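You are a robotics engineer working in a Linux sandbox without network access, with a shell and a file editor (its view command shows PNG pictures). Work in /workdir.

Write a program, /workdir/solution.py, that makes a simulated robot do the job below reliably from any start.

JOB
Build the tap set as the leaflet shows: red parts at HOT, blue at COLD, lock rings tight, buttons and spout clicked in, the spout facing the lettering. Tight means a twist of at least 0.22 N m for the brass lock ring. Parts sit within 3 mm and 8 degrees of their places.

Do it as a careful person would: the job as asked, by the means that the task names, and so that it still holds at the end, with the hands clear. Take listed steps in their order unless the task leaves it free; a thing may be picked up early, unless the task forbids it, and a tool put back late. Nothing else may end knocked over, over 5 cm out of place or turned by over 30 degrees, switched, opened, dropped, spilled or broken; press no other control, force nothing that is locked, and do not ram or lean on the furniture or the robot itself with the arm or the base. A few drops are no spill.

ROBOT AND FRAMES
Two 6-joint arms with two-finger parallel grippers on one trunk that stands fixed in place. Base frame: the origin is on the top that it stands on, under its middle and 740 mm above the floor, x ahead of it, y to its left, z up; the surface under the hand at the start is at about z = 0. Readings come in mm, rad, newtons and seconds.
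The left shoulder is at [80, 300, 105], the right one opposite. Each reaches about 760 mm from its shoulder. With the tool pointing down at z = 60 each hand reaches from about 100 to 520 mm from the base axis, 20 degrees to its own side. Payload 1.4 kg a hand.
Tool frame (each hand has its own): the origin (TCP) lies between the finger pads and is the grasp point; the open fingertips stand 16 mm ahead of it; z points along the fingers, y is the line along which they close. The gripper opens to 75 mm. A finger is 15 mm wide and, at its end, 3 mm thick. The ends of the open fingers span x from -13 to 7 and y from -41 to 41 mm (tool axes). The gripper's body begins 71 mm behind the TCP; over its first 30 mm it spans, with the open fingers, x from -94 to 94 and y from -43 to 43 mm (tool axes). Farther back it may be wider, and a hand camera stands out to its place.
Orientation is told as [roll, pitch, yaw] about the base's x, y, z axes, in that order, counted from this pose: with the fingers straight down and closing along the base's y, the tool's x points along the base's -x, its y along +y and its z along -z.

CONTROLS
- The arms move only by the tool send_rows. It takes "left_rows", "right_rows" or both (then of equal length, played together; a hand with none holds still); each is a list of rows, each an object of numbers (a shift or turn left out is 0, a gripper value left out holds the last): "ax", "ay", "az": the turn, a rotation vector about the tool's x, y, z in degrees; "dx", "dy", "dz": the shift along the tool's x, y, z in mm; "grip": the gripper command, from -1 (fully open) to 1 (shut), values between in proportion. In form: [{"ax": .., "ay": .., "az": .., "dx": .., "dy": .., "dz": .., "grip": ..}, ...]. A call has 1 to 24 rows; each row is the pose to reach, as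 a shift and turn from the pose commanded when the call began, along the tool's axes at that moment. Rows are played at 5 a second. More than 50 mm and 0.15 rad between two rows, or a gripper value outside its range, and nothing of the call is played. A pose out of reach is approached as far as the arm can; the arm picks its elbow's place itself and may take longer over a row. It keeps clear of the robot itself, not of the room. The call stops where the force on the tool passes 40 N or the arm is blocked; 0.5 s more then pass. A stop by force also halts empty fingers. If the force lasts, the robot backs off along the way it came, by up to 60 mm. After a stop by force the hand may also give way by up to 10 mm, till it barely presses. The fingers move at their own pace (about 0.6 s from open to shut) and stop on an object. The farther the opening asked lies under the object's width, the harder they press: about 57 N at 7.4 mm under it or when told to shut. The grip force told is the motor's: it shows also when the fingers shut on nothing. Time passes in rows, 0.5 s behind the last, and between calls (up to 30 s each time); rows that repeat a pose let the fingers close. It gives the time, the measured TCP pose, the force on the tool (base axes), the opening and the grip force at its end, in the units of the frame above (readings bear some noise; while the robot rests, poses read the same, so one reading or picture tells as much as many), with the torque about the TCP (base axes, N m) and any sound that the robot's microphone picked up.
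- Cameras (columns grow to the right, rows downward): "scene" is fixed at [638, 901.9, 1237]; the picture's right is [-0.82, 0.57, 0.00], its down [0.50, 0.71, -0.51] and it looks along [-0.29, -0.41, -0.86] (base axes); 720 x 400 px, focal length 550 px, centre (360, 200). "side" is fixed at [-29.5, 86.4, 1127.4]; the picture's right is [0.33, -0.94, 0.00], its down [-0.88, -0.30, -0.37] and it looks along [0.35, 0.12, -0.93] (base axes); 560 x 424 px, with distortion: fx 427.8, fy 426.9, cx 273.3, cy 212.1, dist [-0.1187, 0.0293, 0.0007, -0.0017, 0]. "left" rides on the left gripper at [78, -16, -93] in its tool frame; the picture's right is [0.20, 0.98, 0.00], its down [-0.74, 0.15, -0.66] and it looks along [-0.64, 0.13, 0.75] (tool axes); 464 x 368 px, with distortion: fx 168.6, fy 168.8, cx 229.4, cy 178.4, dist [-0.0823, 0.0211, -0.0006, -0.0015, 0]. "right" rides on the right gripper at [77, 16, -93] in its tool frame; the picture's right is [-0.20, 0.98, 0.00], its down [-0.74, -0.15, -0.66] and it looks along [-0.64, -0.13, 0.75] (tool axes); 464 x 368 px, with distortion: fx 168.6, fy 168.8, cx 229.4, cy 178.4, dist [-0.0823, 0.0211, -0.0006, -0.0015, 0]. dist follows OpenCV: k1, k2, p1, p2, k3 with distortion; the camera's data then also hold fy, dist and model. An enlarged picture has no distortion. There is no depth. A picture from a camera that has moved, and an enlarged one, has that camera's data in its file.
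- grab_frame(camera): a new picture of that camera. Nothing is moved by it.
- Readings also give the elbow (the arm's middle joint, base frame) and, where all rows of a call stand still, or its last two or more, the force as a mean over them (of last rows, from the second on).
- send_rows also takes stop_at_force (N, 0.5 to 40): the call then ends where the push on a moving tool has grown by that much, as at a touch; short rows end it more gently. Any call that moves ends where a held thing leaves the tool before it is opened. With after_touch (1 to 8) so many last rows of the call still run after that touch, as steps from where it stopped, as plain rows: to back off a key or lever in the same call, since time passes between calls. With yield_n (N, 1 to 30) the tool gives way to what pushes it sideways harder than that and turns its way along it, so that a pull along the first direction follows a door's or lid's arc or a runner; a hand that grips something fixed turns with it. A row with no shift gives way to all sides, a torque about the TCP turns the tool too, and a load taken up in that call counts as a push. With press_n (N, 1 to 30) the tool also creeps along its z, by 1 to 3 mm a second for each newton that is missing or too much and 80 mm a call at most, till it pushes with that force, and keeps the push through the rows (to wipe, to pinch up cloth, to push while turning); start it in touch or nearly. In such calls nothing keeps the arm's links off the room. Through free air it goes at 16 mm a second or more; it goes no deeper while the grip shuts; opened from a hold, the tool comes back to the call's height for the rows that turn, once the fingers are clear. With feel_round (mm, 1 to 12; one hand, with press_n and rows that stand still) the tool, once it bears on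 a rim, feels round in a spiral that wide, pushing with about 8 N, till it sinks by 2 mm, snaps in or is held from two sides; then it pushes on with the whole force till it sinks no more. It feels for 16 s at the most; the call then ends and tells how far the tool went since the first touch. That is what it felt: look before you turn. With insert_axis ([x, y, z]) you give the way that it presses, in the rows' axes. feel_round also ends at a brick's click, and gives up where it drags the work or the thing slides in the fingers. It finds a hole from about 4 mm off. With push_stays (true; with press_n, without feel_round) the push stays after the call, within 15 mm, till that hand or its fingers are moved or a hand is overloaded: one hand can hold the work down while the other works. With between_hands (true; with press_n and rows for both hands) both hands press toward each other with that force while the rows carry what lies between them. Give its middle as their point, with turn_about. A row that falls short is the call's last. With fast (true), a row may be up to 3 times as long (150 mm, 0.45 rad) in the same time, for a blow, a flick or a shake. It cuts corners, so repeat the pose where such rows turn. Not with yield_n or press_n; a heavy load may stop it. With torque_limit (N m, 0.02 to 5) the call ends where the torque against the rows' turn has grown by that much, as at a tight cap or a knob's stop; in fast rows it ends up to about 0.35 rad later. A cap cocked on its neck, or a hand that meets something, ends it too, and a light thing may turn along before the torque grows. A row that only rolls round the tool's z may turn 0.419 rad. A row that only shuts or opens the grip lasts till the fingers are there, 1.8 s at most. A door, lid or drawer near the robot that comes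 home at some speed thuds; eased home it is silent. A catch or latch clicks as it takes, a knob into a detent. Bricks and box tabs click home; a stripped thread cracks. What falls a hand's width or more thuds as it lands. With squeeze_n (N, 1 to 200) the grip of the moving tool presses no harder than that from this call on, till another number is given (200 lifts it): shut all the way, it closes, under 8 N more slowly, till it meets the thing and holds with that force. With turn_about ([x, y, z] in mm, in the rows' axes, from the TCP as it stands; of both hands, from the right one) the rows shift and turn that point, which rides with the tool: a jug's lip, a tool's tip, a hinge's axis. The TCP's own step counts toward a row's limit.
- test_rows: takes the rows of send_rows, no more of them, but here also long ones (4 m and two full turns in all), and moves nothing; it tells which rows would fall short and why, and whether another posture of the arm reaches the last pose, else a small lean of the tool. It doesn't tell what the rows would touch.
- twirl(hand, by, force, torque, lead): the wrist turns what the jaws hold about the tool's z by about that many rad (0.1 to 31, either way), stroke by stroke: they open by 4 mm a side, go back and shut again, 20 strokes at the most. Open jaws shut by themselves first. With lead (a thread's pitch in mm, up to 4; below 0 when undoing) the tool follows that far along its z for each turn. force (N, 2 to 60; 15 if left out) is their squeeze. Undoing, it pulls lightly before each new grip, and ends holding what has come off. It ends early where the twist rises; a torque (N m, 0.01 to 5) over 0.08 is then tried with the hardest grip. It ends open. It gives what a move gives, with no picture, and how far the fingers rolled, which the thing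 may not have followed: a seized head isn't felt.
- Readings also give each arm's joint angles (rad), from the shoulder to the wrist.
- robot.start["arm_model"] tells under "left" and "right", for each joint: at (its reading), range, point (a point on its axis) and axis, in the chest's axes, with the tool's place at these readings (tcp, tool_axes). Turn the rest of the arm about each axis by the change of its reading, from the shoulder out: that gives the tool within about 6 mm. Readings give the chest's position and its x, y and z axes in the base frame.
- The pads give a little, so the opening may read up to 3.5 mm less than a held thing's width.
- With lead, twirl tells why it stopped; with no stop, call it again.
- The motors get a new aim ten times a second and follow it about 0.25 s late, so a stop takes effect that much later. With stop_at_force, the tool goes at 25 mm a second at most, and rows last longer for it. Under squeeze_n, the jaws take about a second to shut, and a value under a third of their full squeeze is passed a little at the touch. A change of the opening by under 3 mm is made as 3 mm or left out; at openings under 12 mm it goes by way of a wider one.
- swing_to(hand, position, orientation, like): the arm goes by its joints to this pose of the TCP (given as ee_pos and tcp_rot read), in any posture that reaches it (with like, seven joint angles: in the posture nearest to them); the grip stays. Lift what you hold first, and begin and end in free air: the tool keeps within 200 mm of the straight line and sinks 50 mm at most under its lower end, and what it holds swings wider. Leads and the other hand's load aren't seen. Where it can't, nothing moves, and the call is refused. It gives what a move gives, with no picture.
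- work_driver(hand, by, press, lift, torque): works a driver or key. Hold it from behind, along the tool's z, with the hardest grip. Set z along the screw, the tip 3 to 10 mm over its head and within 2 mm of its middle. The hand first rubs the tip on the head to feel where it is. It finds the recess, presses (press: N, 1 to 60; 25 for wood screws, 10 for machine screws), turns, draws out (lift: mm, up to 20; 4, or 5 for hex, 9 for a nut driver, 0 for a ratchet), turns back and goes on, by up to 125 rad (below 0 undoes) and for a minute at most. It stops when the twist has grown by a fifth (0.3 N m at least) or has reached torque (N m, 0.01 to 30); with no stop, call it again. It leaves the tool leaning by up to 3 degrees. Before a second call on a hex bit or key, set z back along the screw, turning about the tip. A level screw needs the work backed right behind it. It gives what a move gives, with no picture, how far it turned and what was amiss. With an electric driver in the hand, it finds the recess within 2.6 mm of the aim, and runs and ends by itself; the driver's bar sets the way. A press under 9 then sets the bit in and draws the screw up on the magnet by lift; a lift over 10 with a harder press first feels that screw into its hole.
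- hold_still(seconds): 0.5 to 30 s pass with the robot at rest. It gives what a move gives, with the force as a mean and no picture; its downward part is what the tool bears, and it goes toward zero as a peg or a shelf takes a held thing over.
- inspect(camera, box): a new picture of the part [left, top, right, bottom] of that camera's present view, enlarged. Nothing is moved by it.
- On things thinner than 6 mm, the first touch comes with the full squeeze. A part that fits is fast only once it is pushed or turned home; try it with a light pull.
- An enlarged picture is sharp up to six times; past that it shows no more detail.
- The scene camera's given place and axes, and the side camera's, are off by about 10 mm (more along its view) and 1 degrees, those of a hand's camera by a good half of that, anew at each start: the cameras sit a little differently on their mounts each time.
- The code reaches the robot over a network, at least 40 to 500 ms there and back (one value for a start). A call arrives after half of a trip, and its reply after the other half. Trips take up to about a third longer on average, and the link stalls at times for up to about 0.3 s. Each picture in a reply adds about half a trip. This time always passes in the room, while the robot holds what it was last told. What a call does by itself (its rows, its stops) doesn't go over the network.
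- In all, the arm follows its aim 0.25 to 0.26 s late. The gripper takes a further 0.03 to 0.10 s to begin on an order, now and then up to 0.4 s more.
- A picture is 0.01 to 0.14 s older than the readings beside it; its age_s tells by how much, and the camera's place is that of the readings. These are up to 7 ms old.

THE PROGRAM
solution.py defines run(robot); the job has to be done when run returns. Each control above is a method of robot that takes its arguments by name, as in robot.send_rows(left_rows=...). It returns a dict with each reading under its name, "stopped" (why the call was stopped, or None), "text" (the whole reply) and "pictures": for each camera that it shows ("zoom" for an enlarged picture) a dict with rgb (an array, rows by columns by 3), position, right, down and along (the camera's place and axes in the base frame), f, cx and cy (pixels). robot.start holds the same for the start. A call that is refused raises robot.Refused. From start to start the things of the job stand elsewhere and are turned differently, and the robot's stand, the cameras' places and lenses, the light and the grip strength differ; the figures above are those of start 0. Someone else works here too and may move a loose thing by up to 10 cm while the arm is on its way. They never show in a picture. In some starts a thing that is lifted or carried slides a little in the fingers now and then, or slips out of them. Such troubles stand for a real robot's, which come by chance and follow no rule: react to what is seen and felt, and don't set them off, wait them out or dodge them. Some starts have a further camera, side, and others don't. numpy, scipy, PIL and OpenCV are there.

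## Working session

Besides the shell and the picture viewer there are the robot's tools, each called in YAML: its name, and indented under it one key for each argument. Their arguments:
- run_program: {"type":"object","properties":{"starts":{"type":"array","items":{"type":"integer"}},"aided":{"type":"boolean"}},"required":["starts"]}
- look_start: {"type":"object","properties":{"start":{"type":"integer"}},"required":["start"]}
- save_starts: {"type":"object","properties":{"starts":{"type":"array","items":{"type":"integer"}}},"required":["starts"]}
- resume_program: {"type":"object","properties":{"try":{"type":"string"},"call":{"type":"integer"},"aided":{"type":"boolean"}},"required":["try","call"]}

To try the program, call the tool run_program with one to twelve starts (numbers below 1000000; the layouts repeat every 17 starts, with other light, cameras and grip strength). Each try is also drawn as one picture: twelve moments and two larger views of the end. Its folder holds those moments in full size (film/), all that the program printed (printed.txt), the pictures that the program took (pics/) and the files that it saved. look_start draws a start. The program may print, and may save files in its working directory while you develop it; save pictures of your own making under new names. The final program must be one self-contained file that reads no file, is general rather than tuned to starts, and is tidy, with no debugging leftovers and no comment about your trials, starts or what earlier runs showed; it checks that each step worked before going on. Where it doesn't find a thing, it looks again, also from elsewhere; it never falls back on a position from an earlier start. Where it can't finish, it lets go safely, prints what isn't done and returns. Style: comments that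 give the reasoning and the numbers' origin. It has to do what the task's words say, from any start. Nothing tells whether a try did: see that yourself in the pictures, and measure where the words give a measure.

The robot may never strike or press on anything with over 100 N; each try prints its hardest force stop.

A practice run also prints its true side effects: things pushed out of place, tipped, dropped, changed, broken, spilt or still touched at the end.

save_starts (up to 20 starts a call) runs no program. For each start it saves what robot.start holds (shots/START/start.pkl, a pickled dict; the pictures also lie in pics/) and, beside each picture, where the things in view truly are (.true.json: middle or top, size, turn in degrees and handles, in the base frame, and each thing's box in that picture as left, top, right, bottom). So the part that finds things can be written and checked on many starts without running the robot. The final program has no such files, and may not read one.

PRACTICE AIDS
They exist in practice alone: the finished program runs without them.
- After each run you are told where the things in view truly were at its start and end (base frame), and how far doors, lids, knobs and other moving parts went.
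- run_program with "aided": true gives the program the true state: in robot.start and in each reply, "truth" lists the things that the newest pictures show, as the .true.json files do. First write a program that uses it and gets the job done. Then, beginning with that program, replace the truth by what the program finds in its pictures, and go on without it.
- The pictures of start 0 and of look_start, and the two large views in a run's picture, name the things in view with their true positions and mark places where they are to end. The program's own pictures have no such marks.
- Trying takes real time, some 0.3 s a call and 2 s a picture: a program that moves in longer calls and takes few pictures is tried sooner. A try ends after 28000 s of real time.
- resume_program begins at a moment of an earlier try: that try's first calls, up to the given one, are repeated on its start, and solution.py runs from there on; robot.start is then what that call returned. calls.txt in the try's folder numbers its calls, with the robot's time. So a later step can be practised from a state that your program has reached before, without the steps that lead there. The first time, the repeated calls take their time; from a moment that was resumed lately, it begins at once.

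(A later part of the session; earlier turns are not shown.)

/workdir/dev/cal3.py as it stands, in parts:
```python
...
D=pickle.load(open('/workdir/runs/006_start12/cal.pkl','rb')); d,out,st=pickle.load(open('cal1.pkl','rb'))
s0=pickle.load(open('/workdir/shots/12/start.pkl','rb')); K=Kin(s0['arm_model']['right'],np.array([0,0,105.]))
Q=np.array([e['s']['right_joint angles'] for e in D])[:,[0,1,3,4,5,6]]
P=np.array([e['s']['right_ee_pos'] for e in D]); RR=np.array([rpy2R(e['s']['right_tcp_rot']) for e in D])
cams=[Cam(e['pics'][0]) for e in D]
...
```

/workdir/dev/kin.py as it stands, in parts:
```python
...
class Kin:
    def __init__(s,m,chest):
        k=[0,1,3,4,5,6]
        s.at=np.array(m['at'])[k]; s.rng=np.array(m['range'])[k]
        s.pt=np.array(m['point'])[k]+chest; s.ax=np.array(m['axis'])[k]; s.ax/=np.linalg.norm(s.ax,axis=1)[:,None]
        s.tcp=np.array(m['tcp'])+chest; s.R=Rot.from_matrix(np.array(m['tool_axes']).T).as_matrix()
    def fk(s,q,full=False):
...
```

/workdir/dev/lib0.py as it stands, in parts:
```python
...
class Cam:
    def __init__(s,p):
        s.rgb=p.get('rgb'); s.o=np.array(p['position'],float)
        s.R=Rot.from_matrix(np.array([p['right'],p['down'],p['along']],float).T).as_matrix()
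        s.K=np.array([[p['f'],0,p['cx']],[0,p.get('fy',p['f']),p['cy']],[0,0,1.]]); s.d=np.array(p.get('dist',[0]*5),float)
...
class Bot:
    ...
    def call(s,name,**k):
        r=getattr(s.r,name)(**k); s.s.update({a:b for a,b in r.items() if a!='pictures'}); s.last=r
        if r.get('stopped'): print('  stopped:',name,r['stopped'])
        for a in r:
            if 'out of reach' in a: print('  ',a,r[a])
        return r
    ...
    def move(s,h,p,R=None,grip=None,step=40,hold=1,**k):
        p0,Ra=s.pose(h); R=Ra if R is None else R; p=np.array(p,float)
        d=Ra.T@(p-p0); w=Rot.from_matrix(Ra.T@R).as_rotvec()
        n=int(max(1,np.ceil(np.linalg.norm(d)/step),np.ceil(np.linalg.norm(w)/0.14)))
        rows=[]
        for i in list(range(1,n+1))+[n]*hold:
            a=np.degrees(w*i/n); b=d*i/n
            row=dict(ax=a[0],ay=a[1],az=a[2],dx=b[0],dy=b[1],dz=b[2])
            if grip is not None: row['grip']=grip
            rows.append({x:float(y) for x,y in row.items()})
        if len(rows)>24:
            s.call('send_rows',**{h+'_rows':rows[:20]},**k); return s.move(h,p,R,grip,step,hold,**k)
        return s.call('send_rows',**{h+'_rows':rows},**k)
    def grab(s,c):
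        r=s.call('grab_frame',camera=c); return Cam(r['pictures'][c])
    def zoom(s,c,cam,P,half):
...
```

```bash
cd /workdir; cat runs/008_start12/printed.txt | cut -c1-170
```

```text
swing t 2.7 err [ 0.7 -0.5  0.1] [ 0.23  0.19 -0.09] dq mrad [-4.13  7.14 -5.2   3.56 -4.15 -3.98] F [3.4, -0.5, 2.3]
hold t 4.3 err [ 0.6 -0.5  0.1] [0.23 0.3  0.02] dq mrad [-4.13  7.14 -5.2   3.56 -4.15 -3.98] F [1.9, -1.7, 1.6]
hold t 5.9 err [ 0.6 -0.4  0. ] [0.23 0.3  0.02] dq mrad [-4.13  5.14 -5.2   3.56 -4.16 -3.98] F [2.1, -0.3, 0.7]
hold t 7.5 err [ 0.5 -0.4  0. ] [0.23 0.3  0.02] dq mrad [-4.13  5.14 -5.2   3.56 -4.16 -3.98] F [1.8, 0.6, 0.9]
hold t 9.0 err [ 0.5 -0.4  0. ] [0.23 0.3  0.02] dq mrad [-4.13  5.14 -5.2   3.56 -4.16 -3.98] F [1.5, -0.6, 1.8]
[20, 0, 0] t 10.0 err [-3.7  0.5  0. ] [ 0.23  0.13 -0.09] dq mrad [ -1.06 -13.44  13.81   1.17  -3.73   1.08] F [-3.4, -0.2, -2.2]
[1, 0, 0] t 11.0 err [-2.   0.9  0.6] [ 0.23  0.02 -0.09] dq mrad [ 1.2  -8.24  6.86  0.91 -3.71  1.34] F [-3.2, -1.4, -1.1]
[1, 0, 0] t 12.0 err [-2.5  0.7  0.3] [ 0.23  0.13 -0.09] dq mrad [-0.58 -8.04  7.85  0.72 -3.69  1.56] F [-2.0, -0.7, -1.5]
[-1, 0, 0] t 13.0 err [-1.5  0.6  0.3] [ 0.23  0.02 -0.09] dq mrad [-0.81 -4.25  3.9   0.88 -3.71  1.32] F [-0.7, -0.1, -1.6]
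[-1, 0, 0] t 14.0 err [-0.4  0.6  0.4] [ 0.23  0.02 -0.09] dq mrad [-1.05 -0.47 -0.06  1.05 -3.73  1.09] F [-1.1, 0.6, -1.1]
[-1, 0, 0] t 14.9 err [0.4 0.8 0.4] [ 0.23  0.02 -0.09] dq mrad [ 0.71  3.32 -3.02  1.22 -3.75  0.85] F [1.7, 0.0, 0.9]
[-1, 0, 0] t 15.9 err [1.3 0.6 0.5] [ 0.23  0.02 -0.09] dq mrad [-1.52  5.1  -6.97  1.38 -3.77  0.62] F [2.3, 0.2, 0.5]
[-1, 0, 0] t 16.9 err [ 1.7  0.8 -0.1] [0.23 0.19 0.02] dq mrad [ 0.23  8.89 -8.92  1.53 -3.8   0.37] F [2.1, 0.4, 1.3]
[-1, 0, 0] t 17.9 err [ 1.4  0.5 -0.4] [ 0.23  0.19 -0.04] dq mrad [-0.01  8.68 -5.83  1.65 -3.82  0.12] F [3.3, 0.0, 1.3]
[-1, 0, 0] t 18.9 err [ 0.7  0.7 -0.6] [0.23 0.3  0.02] dq mrad [-0.25  7.47 -4.71  1.75 -3.84 -0.12] F [3.1, 0.0, 1.5]
[-20, 0, 0] t 19.9 err [0.7 1.2 0.2] [0.17 0.07 0.01] dq mrad [ 1.44  4.98 -4.24  0.73 -4.3   1.6 ] F [2.2, 0.6, 2.6]
[-0.5, 0, 0] t 20.9 err [1.2 1.2 0.2] [0.17 0.07 0.01] dq mrad [ 1.29  4.87 -6.03  0.63 -4.31  1.46] F [2.4, -0.7, 2.1]
[-0.5, 0, 0] t 21.9 err [1.2 1.1 0.1] [0.17 0.07 0.01] dq mrad [ 1.15  4.75 -3.81  0.52 -4.33  1.31] F [3.1, -0.5, 1.2]
[0.5, 0, 0] t 22.9 err [0.7 1.2 0. ] [0.17 0.07 0.01] dq mrad [ 1.3   2.87 -2.02  0.62 -4.31  1.46] F [0.9, -1.1, -0.5]
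[0.5, 0, 0] t 23.9 err [0.2 1.2 0. ] [0.17 0.07 0.01] dq mrad [ 1.44  0.99 -0.24  0.72 -4.3   1.6 ] F [1.0, -0.4, 1.1]
[0.5, 0, 0] t 24.9 err [-0.3  1.2  0. ] [0.17 0.07 0.01] dq mrad [ 1.59 -0.89  1.55  0.82 -4.29  1.75] F [1.8, -1.4, 0.7]
[0.5, 0, 0] t 25.9 err [-0.8  1.2  0. ] [0.17 0.07 0.01] dq mrad [ 1.73 -2.77  3.33  0.92 -4.28  1.89] F [0.2, -0.1, -0.4]
[0.5, 0, 0] t 26.9 err [-1.3  0.9  0. ] [ 0.17  0.07 -0.1 ] dq mrad [ 1.88 -4.66  5.12  1.02 -4.26  2.04] F [0.0, -0.6, 0.4]
[0.5, 0, 0] t 27.9 err [-1.7  0.7  0. ] [ 0.17  0.07 -0.1 ] dq mrad [ 0.01 -6.54  6.9   1.12 -4.25  2.17] F [-0.9, -0.2, -1.3]
hold t 30.4 err [-1.6  0.7  0. ] [ 0.17  0.07 -0.1 ] dq mrad [ 0.01 -6.54  6.9   1.12 -4.25  2.17] F [-0.9, -0.6, -1.1]
hold t 33.0 err [-1.6  0.7  0. ] [ 0.17  0.07 -0.1 ] dq mrad [ 0.01 -6.54  4.9   1.12 -4.25  2.17] F [-0.9, -0.3, 0.0]
[0, 20, 0] t 34.0 err [-1.8 -0.5 -0.2] [0.29 0.19 0.02] dq mrad [-4.14 -4.19  6.25  0.74 -5.65 -3.71] F [-2.0, -1.3, -1.3]
[0, 1, 0] t 35.0 err [-1.3 -0.3  0.2] [ 0.29  0.07 -0.09] dq mrad [-4.81 -4.77  3.8   0.72 -5.98 -4.36] F [-2.7, -1.4, -2.5]
[0, 1, 0] t 36.0 err [-1.4 -0.4  0.4] [ 0.29  0.01 -0.09] dq mrad [-4.48 -5.37  4.38  0.69 -6.3  -4.02] F [-2.7, -1.8, -1.4]
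[0, -1, 0] t 37.0 err [-1.3  0.7  0.5] [0.29 0.02 0.02] dq mrad [-0.8  -4.8   3.83  0.69 -5.98  1.65] F [-1.7, -1.7, -1.3]
[0, -1, 0] t 38.0 err [-1.2  0.9  0.5] [ 0.29  0.01 -0.15] dq mrad [ 0.88 -4.22  3.27  0.71 -5.67  3.31] F [-0.9, 0.6, -1.5]
[0, -1, 0] t 39.0 err [-1.1  1.5  0.5] [ 0.29  0.01 -0.15] dq mrad [ 2.55 -3.66  2.73  0.72 -5.35  6.97] F [-0.8, -0.8, 0.4]
[0, -1, 0] t 40.0 err [-1.   1.9  0.3] [ 0.29  0.01 -0.15] dq mrad [ 3.23 -3.1   2.19  0.74 -5.04  6.64] F [-0.6, -0.8, -0.8]
[0, -1, 0] t 40.9 err [-0.7  1.6  0.4] [ 0.29  0.01 -0.15] dq mrad [ 2.91 -2.56  1.68  0.77 -4.72  7.3 ] F [-0.1, 0.8, -0.3]
[0, -1, 0] t 42.0 err [-0.6  1.3  0.4] [ 0.29  0.01 -0.15] dq mrad [ 1.59 -2.04  1.17  0.8  -4.4   5.97] F [1.3, 0.7, 0.4]
[0, -1, 0] t 42.9 err [-0.6  2.3  0.4] [ 0.29  0.01 -0.15] dq mrad [ 5.29 -1.52  0.67  0.81 -4.08  9.65] F [1.0, 0.8, 0.4]
[0, -20, 0] t 43.9 err [ 1.2 -0.2  0.1] [-0.11  0.02 -0.18] dq mrad [-0.3   3.72 -5.29  1.16  2.37  2.79] F [2.5, 0.6, 1.1]
[0, -0.5, 0] t 44.9 err [1.2 0.  0.1] [-0.11  0.02 -0.18] dq mrad [ 1.57  3.83 -5.39  1.17  2.53  4.65] F [2.4, 0.7, 0.6]
[0, -0.5, 0] t 45.9 err [1.2 0.5 0.1] [-0.11  0.02 -0.18] dq mrad [ 1.44  3.93 -5.5   1.17  2.7   6.51] F [1.8, 1.1, 0.9]
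[0, 0.5, 0] t 46.9 err [ 1.2 -0.1  0. ] [-0.11  0.02 -0.18] dq mrad [-0.42  3.83 -5.39  1.17  2.54  4.66] F [1.7, 1.0, 1.0]
[0, 0.5, 0] t 47.9 err [ 1.2 -0.4  0. ] [-0.11  0.02 -0.18] dq mrad [-0.3   5.72 -5.3   1.17  2.37  2.79] F [0.3, 1.1, 0.3]
[0, 0.5, 0] t 48.9 err [ 1.1 -0.3  0. ] [-0.11  0.02 -0.12] dq mrad [-0.17  3.61 -5.18  1.15  2.21  0.93] F [1.9, -0.6, 1.4]
[0, 0.5, 0] t 49.9 err [ 0.8 -0.4  0.1] [-0.11  0.02 -0.01] dq mrad [-1.03  3.49 -5.07  1.14  2.05 -0.93] F [2.4, -0.3, 0.3]
[0, 0.5, 0] t 50.9 err [ 0.8 -0.7  0.1] [-0.11  0.02 -0.01] dq mrad [-2.9   3.38 -4.96  1.13  1.89 -2.78] F [1.3, -0.7, 0.9]
[0, 0.5, 0] t 51.9 err [ 0.8 -0.5  0.1] [-0.11  0.13 -0.01] dq mrad [-0.78  3.25 -4.84  1.13  1.72 -0.66] F [0.9, -0.1, 0.4]
hold t 54.5 err [ 0.7 -0.4  0. ] [-0.11  0.13 -0.01] dq mrad [-0.78  3.25 -4.84  1.13  1.72 -0.66] F [1.2, -0.9, 2.0]
hold t 57.0 err [ 0.7 -0.4  0. ] [-0.11  0.13 -0.01] dq mrad [-0.78  3.25 -2.84  1.14  1.72 -0.66] F [1.5, -2.0, 0.5]
[0, 0, 20] t 58.0 err [-1.1 -0.4 -1.5] [-0.11  0.13 -0.01] dq mrad [-0.78 -2.08  8.87 -3.23  1.73 -0.66] F [-0.7, -0.3, -1.7]
[0, 0, 1] t 59.0 err [-1.  -0.4 -1.4] [-0.11  0.02 -0.01] dq mrad [-0.78 -2.59 10.36 -5.21  1.73 -0.66] F [-0.7, -0.5, -1.7]
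[0, 0, 1] t 60.0 err [-0.3 -0.6 -1. ] [-0.11 -0.1  -0.01] dq mrad [-0.78 -3.15  7.9  -6.19  1.72 -0.66] F [-1.7, -0.7, -2.4]
[0, 0, -1] t 61.0 err [-0.3 -0.5  0. ] [-0.11 -0.1  -0.01] dq mrad [-0.78 -2.63  3.4  -2.22  1.72 -0.66] F [0.2, 0.3, 0.2]
[0, 0, -1] t 62.0 err [-0.3 -0.5  1. ] [-0.11 -0.1  -0.01] dq mrad [-0.78 -2.1  -1.11  1.76  1.72 -0.66] F [-0.2, -0.4, 0.2]
[0, 0, -1] t 63.0 err [ 0.4 -0.4  1.8] [-0.11 -0.33 -0.01] dq mrad [-0.78 -1.58 -5.6   2.73  1.72 -0.66] F [0.4, -1.2, 1.9]
[0, 0, -1] t 64.0 err [ 0.4 -0.8  2.8] [-0.11 -0.33 -0.12] dq mrad [ -2.78  -1.05 -10.11   6.7    1.72  -0.66] F [0.7, 0.2, 1.9]
[0, 0, -1] t 65.0 err [ 0.4 -0.3  2.4] [-0.11 -0.33 -0.01] dq mrad [-0.78 -0.58 -9.56  5.68  1.72  1.34] F [1.2, 0.3, 1.5]
[0, 0, -1] t 66.0 err [ 0.1 -0.1  2.2] [-0.11 -0.21 -0.01] dq mrad [-0.78 -0.12 -8.99  5.66  1.72  1.34] F [0.9, -0.5, 0.4]
[0, 0, -1] t 66.9 err [-0.1 -0.4  1.4] [-0.06 -0.1  -0.01] dq mrad [ 1.22  0.3  -4.4   4.64  1.72  1.34] F [1.5, -0.1, 1.2]
[0, 0, -20] t 67.9 err [-0.2 -0.5 -0.5] [-0.11  0.3  -0.12] dq mrad [-0.78  4.16 -0.54  1.93  1.73 -0.65] F [3.4, 0.7, 1.8]
[0, 0, -0.5] t 68.9 err [-0.2 -0.5  0. ] [-0.11  0.3  -0.12] dq mrad [-0.78  4.22 -2.58  3.91  1.73 -0.65] F [3.1, 1.1, 0.5]
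[0, 0, -0.5] t 69.9 err [-0.1 -0.3 -0.4] [-0.11  0.19 -0.01] dq mrad [-0.78  4.29 -2.64  1.9   1.72  1.34] F [2.4, 0.9, 1.2]
[0, 0, 0.5] t 70.9 err [-0.4 -0.2 -0.8] [-0.11  0.19 -0.01] dq mrad [ 1.22  2.23  0.4  -0.08  1.72  1.34] F [1.4, -0.2, 0.0]
[0, 0, 0.5] t 71.9 err [-0.4 -0.2 -1.3] [-0.11  0.19 -0.01] dq mrad [ 1.22  2.17  2.44 -2.05  1.72  1.34] F [0.9, -0.5, -0.3]
[0, 0, 0.5] t 72.9 err [-0.4 -0.5 -1.7] [-0.11  0.19 -0.12] dq mrad [-0.78  2.11  4.48 -4.03  1.72  1.34] F [0.9, 0.0, -1.8]
[0, 0, 0.5] t 73.9 err [-0.6 -0.6 -1.9] [-0.11  0.3  -0.12] dq mrad [-0.78  2.04  5.54 -2.03  1.72  1.34] F [-0.4, 0.1, -2.1]
[0, 0, 0.5] t 74.9 err [-0.6 -0.6 -2.4] [-0.11  0.3  -0.12] dq mrad [-0.78  1.98  7.58 -4.    1.72  1.34] F [-0.9, -0.2, -1.6]
[0, 0, 0.5] t 75.8 err [-0.5 -0.6 -2.8] [-0.11  0.3  -0.12] dq mrad [-0.78  1.92  9.62 -5.98  1.72  1.34] F [-1.2, -0.3, -2.1]
hold t 78.4 err [-0.4 -0.6 -2.7] [-0.11  0.3  -0.12] dq mrad [-0.78  1.92  9.62 -5.98  1.72  1.34] F [-1.7, 0.1, -1.5]
hold t 81.0 err [-0.3 -0.6 -2.6] [-0.11  0.19 -0.12] dq mrad [-0.78  1.92  9.62 -5.98  1.72  1.34] F [-0.1, 0.1, -1.6]
```

```bash
cd /workdir; mkdir -p src; cat > src/a_core.py <<'E'
import cv2
import numpy as np
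from scipy.optimize import least_squares
from scipy.spatial.transform import Rotation

# ----------------------------------------------------------------------------------------------
# Poses: 4 x 4 matrices, in mm. Most helpers also take stacks of them.
# ----------------------------------------------------------------------------------------------

DOWN = np.diag([-1.0, 1.0, -1.0, 1.0])      # the tool at roll = pitch = yaw = 0


def shift(x=0.0, y=0.0, z=0.0):
    x, y, z = np.broadcast_arrays(x, y, z)
    T = np.tile(np.eye(4), x.shape + (1, 1))
    T[..., 0, 3], T[..., 1, 3], T[..., 2, 3] = x, y, z
    return T


def turn(axis, degrees):
    a = np.radians(degrees)
    i, j = {'x': (1, 2), 'y': (2, 0), 'z': (0, 1)}[axis]
    T = np.tile(np.eye(4), np.shape(a) + (1, 1))
    T[..., i, i] = T[..., j, j] = np.cos(a)
    T[..., j, i], T[..., i, j] = np.sin(a), -np.sin(a)
    return T


def step(v):
    """The pose for a shift v[:3] in mm and a rotation vector v[3:] in degrees."""
    T = shift(*v[:3])
    T[:3, :3] = Rotation.from_rotvec(np.radians(v[3:])).as_matrix()
    return T


def gap(A, B):
    """The step that leads from A to B, along A's axes."""
    D = inv(A) @ B
    return np.r_[D[:3, 3], np.degrees(Rotation.from_matrix(D[:3, :3]).as_rotvec())]


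def carry(T, points):
    return np.asarray(points, float) @ np.swapaxes(T[..., :3, :3], -1, -2) + (
        T[..., None, :3, 3] if T.ndim > 2 else T[:3, 3])


def unit(v):
    return v / (norm(v, axis=-1, keepdims=True) + 1e-12)


def heading(v):
    return np.degrees(np.arctan2(v[..., 1], v[..., 0]))


def wrap(degrees, period=360.0):
    return (degrees + period / 2) % period - period / 2


def angle(a, b):
    return np.degrees(np.arccos(np.clip(np.sum(unit(a) * unit(b), axis=-1), -1, 1)))


def line(A, B, stride=25.0, twist=6.0):
    """Poses on the straight way from A (left out) to B, at most stride mm or twist degrees apart."""
    d = gap(A, B)
    n = int(max(1, np.ceil(norm(d[:3]) / stride), np.ceil(norm(d[3:]) / twist)))
    return np.array([A @ step(d * k / n) for k in range(1, n + 1)])


def tool_at(point, facing, lean=0.0):
    """The tool with its fingers leaning from straight down toward the heading 'facing'."""
    point = np.asarray(point, float)
    return shift(*np.moveaxis(point, -1, 0)) @ turn('z', facing) @ turn('y', -np.asarray(lean)) @ DOWN


inv = np.linalg.inv
norm = np.linalg.norm
UP = np.array([0.0, 0.0, 1.0])


class Trouble(Exception):
    """A step did not work; the text says what was seen or felt."""


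# ----------------------------------------------------------------------------------------------
# Pictures
# ----------------------------------------------------------------------------------------------

def camera_pose(picture):
    T = shift(*picture['position'])
    T[:3, :3] = Rotation.from_matrix(np.c_[picture['right'], picture['down'], picture['along']]).as_matrix()
    return T


class View:
    """A picture. That of a hand's camera keeps the arm's reading, so its place follows the calibration."""

    def __init__(self, picture, arm=None):
        self.rgb = picture['rgb']
        self.size = np.array(self.rgb.shape[1::-1])
        self.focal = np.array([picture['f'], picture.get('fy', picture['f'])])
        self.centre = np.array([picture['cx'], picture['cy']])
        self.dist = np.array(picture.get('dist', np.zeros(5)), float)
        self.arm, self.pose = arm, camera_pose(picture)
        if arm:
            self.read = self.pose @ inv(arm.told_mount)
            self.opening = arm.opening
            self.update()

    def update(self):
        self.hand = self.arm.true_pose(self.read)
        self.pose = self.hand @ self.arm.mount

    @property
    def eye(self):
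        return self.pose[:3, 3]

    def project(self, points):
        """Pixels of points in the base frame; far outside the picture for those out of view."""
        X = (points - self.eye) @ self.pose[:3, :3]
        xy = X[..., :2] / np.maximum(X[..., 2:], 1e-3)
        r2 = np.sum(xy * xy, axis=-1, keepdims=True)
        xy = np.where(r2 < 6.0, xy, 50.0)       # the lens formula folds back beyond the field of view
        if self.dist.any():
            k1, k2, p1, p2, k3 = self.dist
            r2, x, y = np.minimum(r2, 6.0), xy[..., :1], xy[..., 1:]
            xy = xy * (1 + r2 * (k1 + r2 * (k2 + r2 * k3))) + np.concatenate(
                [2 * p1 * x * y + p2 * (r2 + 2 * x * x), p1 * (r2 + 2 * y * y) + 2 * p2 * x * y], axis=-1)
        return xy * self.focal + self.centre

    def inside(self, pixels, border=3):
        return np.all((pixels >= border) & (pixels <= self.size - 1 - border), axis=-1)

    def rays(self, pixels):
        pixels = np.asarray(pixels, float)
        xy = ((pixels - self.centre) / self.focal).reshape(-1, 1, 2)
        if self.dist.any():
            xy = cv2.undistortPointsIter(xy, np.eye(3), self.dist, None, None, (cv2.TERM_CRITERIA_COUNT, 20, 0))
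        d = np.c_[xy.reshape(-1, 2), np.ones(len(xy))] @ self.pose[:3, :3].T
        return unit(d).reshape(pixels.shape[:-1] + (3,))

    def at_height(self, pixels, z):
        d = self.rays(pixels)
        return self.eye + d * ((z - self.eye[2]) / np.minimum(d[..., 2:], -1e-3))

    def scale(self, point):
        """Pixels a millimetre at this point."""
        return self.focal[0] / max((point - self.eye) @ self.pose[:3, 2], 10.0)


# ----------------------------------------------------------------------------------------------
# The arms
# ----------------------------------------------------------------------------------------------

class Link:
    """The robot, with the newest of all its readings."""

    def __init__(self, robot):
        self.robot, self.readings = robot, dict(robot.start)

    def call(self, control, **arguments):
        reply = getattr(self.robot, control)(**arguments)
        self.readings.update(reply)
        return reply


class Arm:
    """Kinematics, calibration and moves of one arm. Poses are true ones unless they are called 'read'.

    Joint angles, in degrees, are: heading, shoulder, elbow, wrist pitch, wrist swing, wrist roll.
    """

    def __init__(self, link, name):
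        self.link, self.name = link, name
        start = link.robot.start
        model = start['arm_model'][name]
        used = [i for i, (low, high) in enumerate(model['range']) if high > low]
        points = np.array(model['point'])[used] + start['chest position']
        axes = unit(np.array(model['axis'])[used])
        tool = shift(*(np.array(model['tcp']) + start['chest position']))
        tool[:3, :3] = Rotation.from_matrix(np.array(model['tool_axes']).T).as_matrix()
        # The last two axes meet in the wrist's centre, so the joints can be solved in closed form.
        wrist = points[4] + axes[4] * ((points[5] - points[4]) @ axes[4])
        self.base = np.r_[points[0][:2], points[1][2]]
        self.shoulder = norm(points[1] - self.base)
        self.links = [norm(points[2] - points[1]), norm(points[3] - points[2]), norm(wrist - points[3])]
        self.wrist = carry(inv(tool), wrist)
        at = self.joints(tool)
        sense = np.sign(np.sum(self.chain(at)[2] * axes, axis=1))
        room = np.degrees(np.array(model['range'])[used] - np.array(model['at'])[used, None])
        self.limits = np.sort(at[:, None] + sense[:, None] * room, axis=1)
        self.side = np.sign(self.base[1])
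        self.command = self.read
        self.told_mount = inv(self.read) @ camera_pose(start['pictures'][name])
        self.set_errors(np.zeros(16))

    # -- kinematics

    def chain(self, q):
        """The tool's pose, and a point on each joint's axis and that axis."""
        q = np.moveaxis(np.asarray(q, float), -1, 0)
        frames = [shift(*self.base) @ turn('z', q[0])]
        frames.append(frames[-1] @ shift(x=self.shoulder) @ turn('y', q[1]))
        frames.append(frames[-1] @ shift(z=self.links[0]) @ turn('y', q[2]))
        frames.append(frames[-1] @ shift(z=self.links[1]) @ turn('y', q[3]))
        frames.append(frames[-1] @ shift(z=self.links[2]) @ turn('x', q[4]))
        frames.append(frames[-1] @ turn('z', q[5]))
        points = np.stack([f[..., :3, 3] for f in frames], axis=-2)
        axes = np.stack([f[..., :3, k] for f, k in zip(frames, (2, 1, 1, 1, 0, 2))], axis=-2)
        return frames[-1] @ shift(*-self.wrist), points, axes

    def joints(self, T):
        """The joint angles for a pose, elbow up; NaN beyond the arm's length."""
        centre = T[..., :3, :3] @ self.wrist + T[..., :3, 3] - self.base
        first = heading(centre)
        R = turn('z', -first) @ T
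        pitch = np.arctan2(R[..., 0, 2], R[..., 2, 2]) % (2 * np.pi)
        swing = -np.arcsin(np.clip(R[..., 1, 2], -1, 1))
        roll = np.arctan2(R[..., 1, 0], R[..., 1, 1])
        upper, fore, hand = self.links
        out = norm(centre[..., :2], axis=-1) - self.shoulder - hand * np.sin(pitch)
        high = centre[..., 2] - hand * np.cos(pitch)
        with np.errstate(invalid='ignore'):
            elbow = np.arccos((out ** 2 + high ** 2 - upper ** 2 - fore ** 2) / (2 * upper * fore))
        shoulder = np.arctan2(out, high) - np.arctan2(fore * np.sin(elbow), upper + fore * np.cos(elbow))
        rest = np.degrees([shoulder, elbow, pitch - shoulder - elbow, swing, roll])
        return np.stack([first, *rest], axis=-1)

    def room(self, T):
        """Degrees that the motor nearest to its end has left in this true pose; below 0 out of reach."""
        q = self.joints(T)
        q = q - self.joint_errors(q)
        return np.nan_to_num(np.minimum(q - self.limits[:, 0], self.limits[:, 1] - q).min(axis=-1), nan=-90.0)

    # -- calibration

    def set_errors(self, errors):
        """Six of the camera's mount, the six motors' zeros, and the give of four joints under weight."""
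        self.errors = errors
        self.mount = self.told_mount @ step(errors[:6])

    def joint_errors(self, q):
        # A joint gives in proportion to the weight's lever about it. The masses (kg) of upper arm,
        # forearm, wrist and gripper are rough: their scale goes into the fitted give (degrees a N m).
        tool, points, axes = self.chain(q)
        masses = ((1.2, (points[..., 1, :] + points[..., 2, :]) / 2, 2), (1.0, (points[..., 2, :] + points[..., 3, :]) / 2, 3),
                  (0.4, points[..., 4, :], 4), (0.9, points[..., 5, :] + 70 * tool[..., :3, 2], 6))
        torque = np.zeros(np.shape(q))
        for kg, centre, carried_by in masses:
            lever = np.cross(centre[..., None, :] - points, -UP)
            torque += kg * 9.81e-3 * np.sum(lever * axes, axis=-1) * (np.arange(6) < carried_by)
        return self.errors[6:12] + np.r_[0, self.errors[12:16], 0] * torque

    def true_pose(self, read):
        q = self.joints(read)
        return self.chain(q + self.joint_errors(q))[0]

    def read_pose(self, true):
        q = self.joints(true)
        return self.chain(q - self.joint_errors(q - self.joint_errors(q)))[0]

    # -- readings

    @property
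    def read(self):
        readings = self.link.readings
        T = shift(*readings[self.name + '_ee_pos'])
        T[:3, :3] = Rotation.from_euler('xyz', readings[self.name + '_tcp_rot']).as_matrix()
        return T @ DOWN

    @property
    def pose(self):
        return self.true_pose(self.read)

    @property
    def opening(self):
        return self.link.readings[self.name + '_opening']

    def look(self):
        return View(self.link.call('grab_frame', camera=self.name)['pictures'][self.name], self)

    def zoom(self, box):
        reply = self.link.call('inspect', camera=self.name, box=[int(round(v)) for v in box])
        return View(reply['pictures']['zoom'], self)

    # -- moves

    def play(self, reads, **options):
        """Command these read poses, one a row. Returns the last reply; a stop ends the rows."""
        for first in range(0, len(reads), 24):
            part = reads[first:first + 24]
            rows = [dict(zip(('dx', 'dy', 'dz', 'ax', 'ay', 'az'), map(float, gap(self.command, T)))) for T in part]
            reply = self.link.call('send_rows', **{self.name + '_rows': rows}, **options)
            self.command = part[-1]
            if reply['stopped'] or any('out of reach' in key for key in reply):
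                self.command = self.read
                raise Trouble('the %s arm stopped: %s' % (self.name, reply['stopped'] or 'out of reach'))
        return reply

    def follow(self, poses, rest=2):
        """Go through true poses, then let the soft joints come to rest for some rows."""
        reads, last = [], self.command
        for T in self.read_pose(np.asarray(poses)):
            reads.extend(line(last, T, 45.0, 8.0))      # a row may be 50 mm and 8.6 degrees long
            last = T
        return self.play(reads + [last] * rest)

    def joint_way(self, A, B, stride=35.0):
        """Poses from A to B with all joints turning evenly, which stays within their ranges."""
        a, b = self.joints(A), self.joints(B)
        coarse = self.chain(np.linspace(a, b, 6))[0]
        length = sum(max(norm(d[:3]) / stride, norm(d[3:]) / 7.0) for d in map(gap, coarse[:-1], coarse[1:]))
        return self.chain(np.linspace(a, b, int(length) + 2)[1:])[0]

    def set_grip(self, opening, **options):
        row = {'grip': float(np.clip(1 - 2 * opening / 75.0, -1, 1))}
        return self.link.call('send_rows', **{self.name + '_rows': [row, row]}, **options)

    def around(self, facing, reach, z, lean, spin=0.0):
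        """A pose given from this arm's base; headings count toward the arm's own side."""
        a = np.radians(facing * self.side)
        point = [self.base[0] + reach * np.cos(a), self.base[1] + reach * np.sin(a), z]
        return tool_at(point, (facing + spin) * self.side, lean)
E
cat > dev/build.py <<'E'
import glob
open('/workdir/dev/tap.py','w').write('\n\n'.join(open(f).read() for f in sorted(glob.glob('/workdir/src/*.py'))))
E
python3 dev/build.py; cat > dev/fake.py <<'E'
import pickle,types
def fake(s):
    d=pickle.load(open(f'/workdir/shots/{s}/start.pkl','rb')) if isinstance(s,int) else s
    return types.SimpleNamespace(start=d)
E
cd dev; python3 -c "
from tap import *; from fake import fake
np.set_printoptions(suppress=True,precision=2,linewidth=170)
for s in (0,2,7):
  L=Link(fake(s))
  for h in ('left','right'):
    a=Arm(L,h); print(a.base,a.shoulder,np.array(a.links),a.wrist,a.limits.tolist() if 0 else a.limits.ravel(),gap(a.read,a.pose), a.joints(a.read), gap(np.eye(4),a.told_mount))
for f,r,z,l,sp in ((0,230,230,30,0),(0,170,175,8,0),(-45,170,175,8,-50),(-45,230,230,30,-20),(-50,170,185,15,-70)):
    T=a.around(f,r,z,l,sp); print(a.room(T),a.joints(T))
import pickle
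print([ (np.round(pickle.load(open(f'../shots/{s}/start.pkl','rb'))['pictures']['left']['f'])) for s in range(17)])
"
```

```text
[ 60.  299.9 105. ] 20.00099997500125 [264.04 252.18  73.93] [ -44.07   -0.08 -166.35] [-173.    148.    -87.99  118.01  -11.78  161.22  -74.24  101.76  -88.     88.   -118.    118.  ] [ 0.  0.  0. -0.  0.  0.] [-0.38 25.56 59.68 95.73  0.24 -0.56] [ 76.64 -15.05 -93.35 -34.34 -27.98  74.69]
[  60.  -300.1  105. ] 20.00099997500125 [264.05 252.21  74.  ] [ -44.     -0.02 -166.24] [-148.01  172.99  -88.    118.    -11.74  161.26  -74.24  101.76  -88.     88.   -118.    118.  ] [ 0.  0. -0.  0.  0.  0.] [ 0.41 26.04 58.85 96.6  -0.3   0.52] [ 77.08  16.42 -93.25 -29.51 -36.28  96.84]
[ 59.8 300.1 104.9] 20.00099997500125 [264.01 252.28  73.97] [ -44.04   -0.07 -166.4 ] [-173.    148.    -88.01  117.99  -11.77  161.23  -74.23  101.77  -88.     88.   -118.    118.  ] [-0.  0.  0.  0. -0.  0.] [-0.51 25.44 61.81 93.83  0.3  -0.51] [ 76.29 -15.07 -93.29 -34.37 -28.01  74.64]
[  59.8 -299.9  104.9] 20.000999975001253 [264.05 252.29  74.03] [ -44.03   -0.03 -166.23] [-147.99  173.01  -88.01  117.99  -11.75  161.25  -74.24  101.76  -88.     88.   -118.    118.  ] [ 0.  0. -0. -0.  0.  0.] [-40.54   5.5   86.06  88.02   0.32 -40.26] [ 77.    15.58 -93.2  -29.53 -36.14  96.85]
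[ 59.9 299.7 104.9] 20.000999975001257 [264.06 252.29  73.97] [ -43.99    0.05 -166.37] [-173.    148.    -88.01  117.99  -11.75  161.25  -74.25  101.75  -88.     88.   -118.    118.  ] [ 0.  0. -0. -0.  0. -0.] [-0.41 25.33 63.22 92.26  0.41 -0.3 ] [ 76.68 -17.4  -93.22 -34.33 -27.92  74.64]
[  59.9 -300.3  104.9] 20.000999975001257 [264.   252.27  73.95] [ -43.99   -0.03 -166.38] [-148.    173.    -88.02  117.98  -11.74  161.26  -74.25  101.75  -87.99   88.01 -118.    118.  ] [-0. -0. -0. -0. -0.  0.] [ 0.49 26.12 59.71 95.82 -0.25  0.72] [ 77.5   15.37 -93.33 -29.37 -36.17  96.77]
15.790268331632063 [ -0.01 -22.    86.03  85.96  -0.01  -0.01]
5.078693863196634 [ -0.01 -18.54  93.86  96.68  -0.    -0.01]
2.3981533148414513 [ 49.87 -19.27  94.26  99.36  -5.66 -44.85]
13.65683910157371 [ 40.29 -20.68  84.91  88.1  -12.06 -21.73]
-1.5359386892054232 [ 49.81 -21.35  92.87 103.29 -14.09 -69.54]
[np.float64(169.0), np.float64(169.0), np.float64(169.0), np.float64(169.0), np.float64(169.0), np.float64(169.0), np.float64(169.0), np.float64(169.0), np.float64(169.0), np.float64(169.0), np.float64(169.0), np.float64(169.0), np.float64(169.0), np.float64(169.0), np.float64(169.0), np.float64(169.0), np.float64(169.0)]
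```

```bash
cd /workdir; cat > solution.py <<'E'
import sys,pickle; sys.path.insert(0,'/workdir/dev')
from tap import *
STOPS=[(-50,220,230,30,0),(-55,180,180,12,-10),(0,180,180,12,0),(0,230,230,30,0),(50,230,230,30,0),(60,180,180,12,0),(115,180,180,12,0),(95,230,230,30,0)]
def run(robot):
    L=Link(robot); arms=[Arm(L,h) for h in ('left','right')]; D=[]
    for a in arms:
        T=a.pose; a.follow(line(T,shift(z=45)@T@turn('y',-10)),0)
        a.follow(a.joint_way(a.pose,a.around(0,230,230,30)))
    for a in arms:
        for st in STOPS:
            try: a.follow(a.joint_way(a.pose,a.around(*st)),3)
            except Trouble as e: print(st,e,[ (k,v) for k,v in L.readings.items() if 'out of' in k])
            pics=[L.call('grab_frame',camera=a.name)['pictures'][a.name]]
            for box in ([0,0,240,190],[224,0,464,190]): pics.append(L.call('inspect',camera=a.name,box=box)['pictures']['zoom'])
            if st==STOPS[3] or st==STOPS[2]: pics.append(L.call('inspect',camera=a.name,box=[152,120,312,250])['pictures']['zoom'])
            D.append((a.name,a.opening,pics))
    pickle.dump((dict(robot.start),D),open('survey.pkl','wb'))
E
```

```text
(no output)
```

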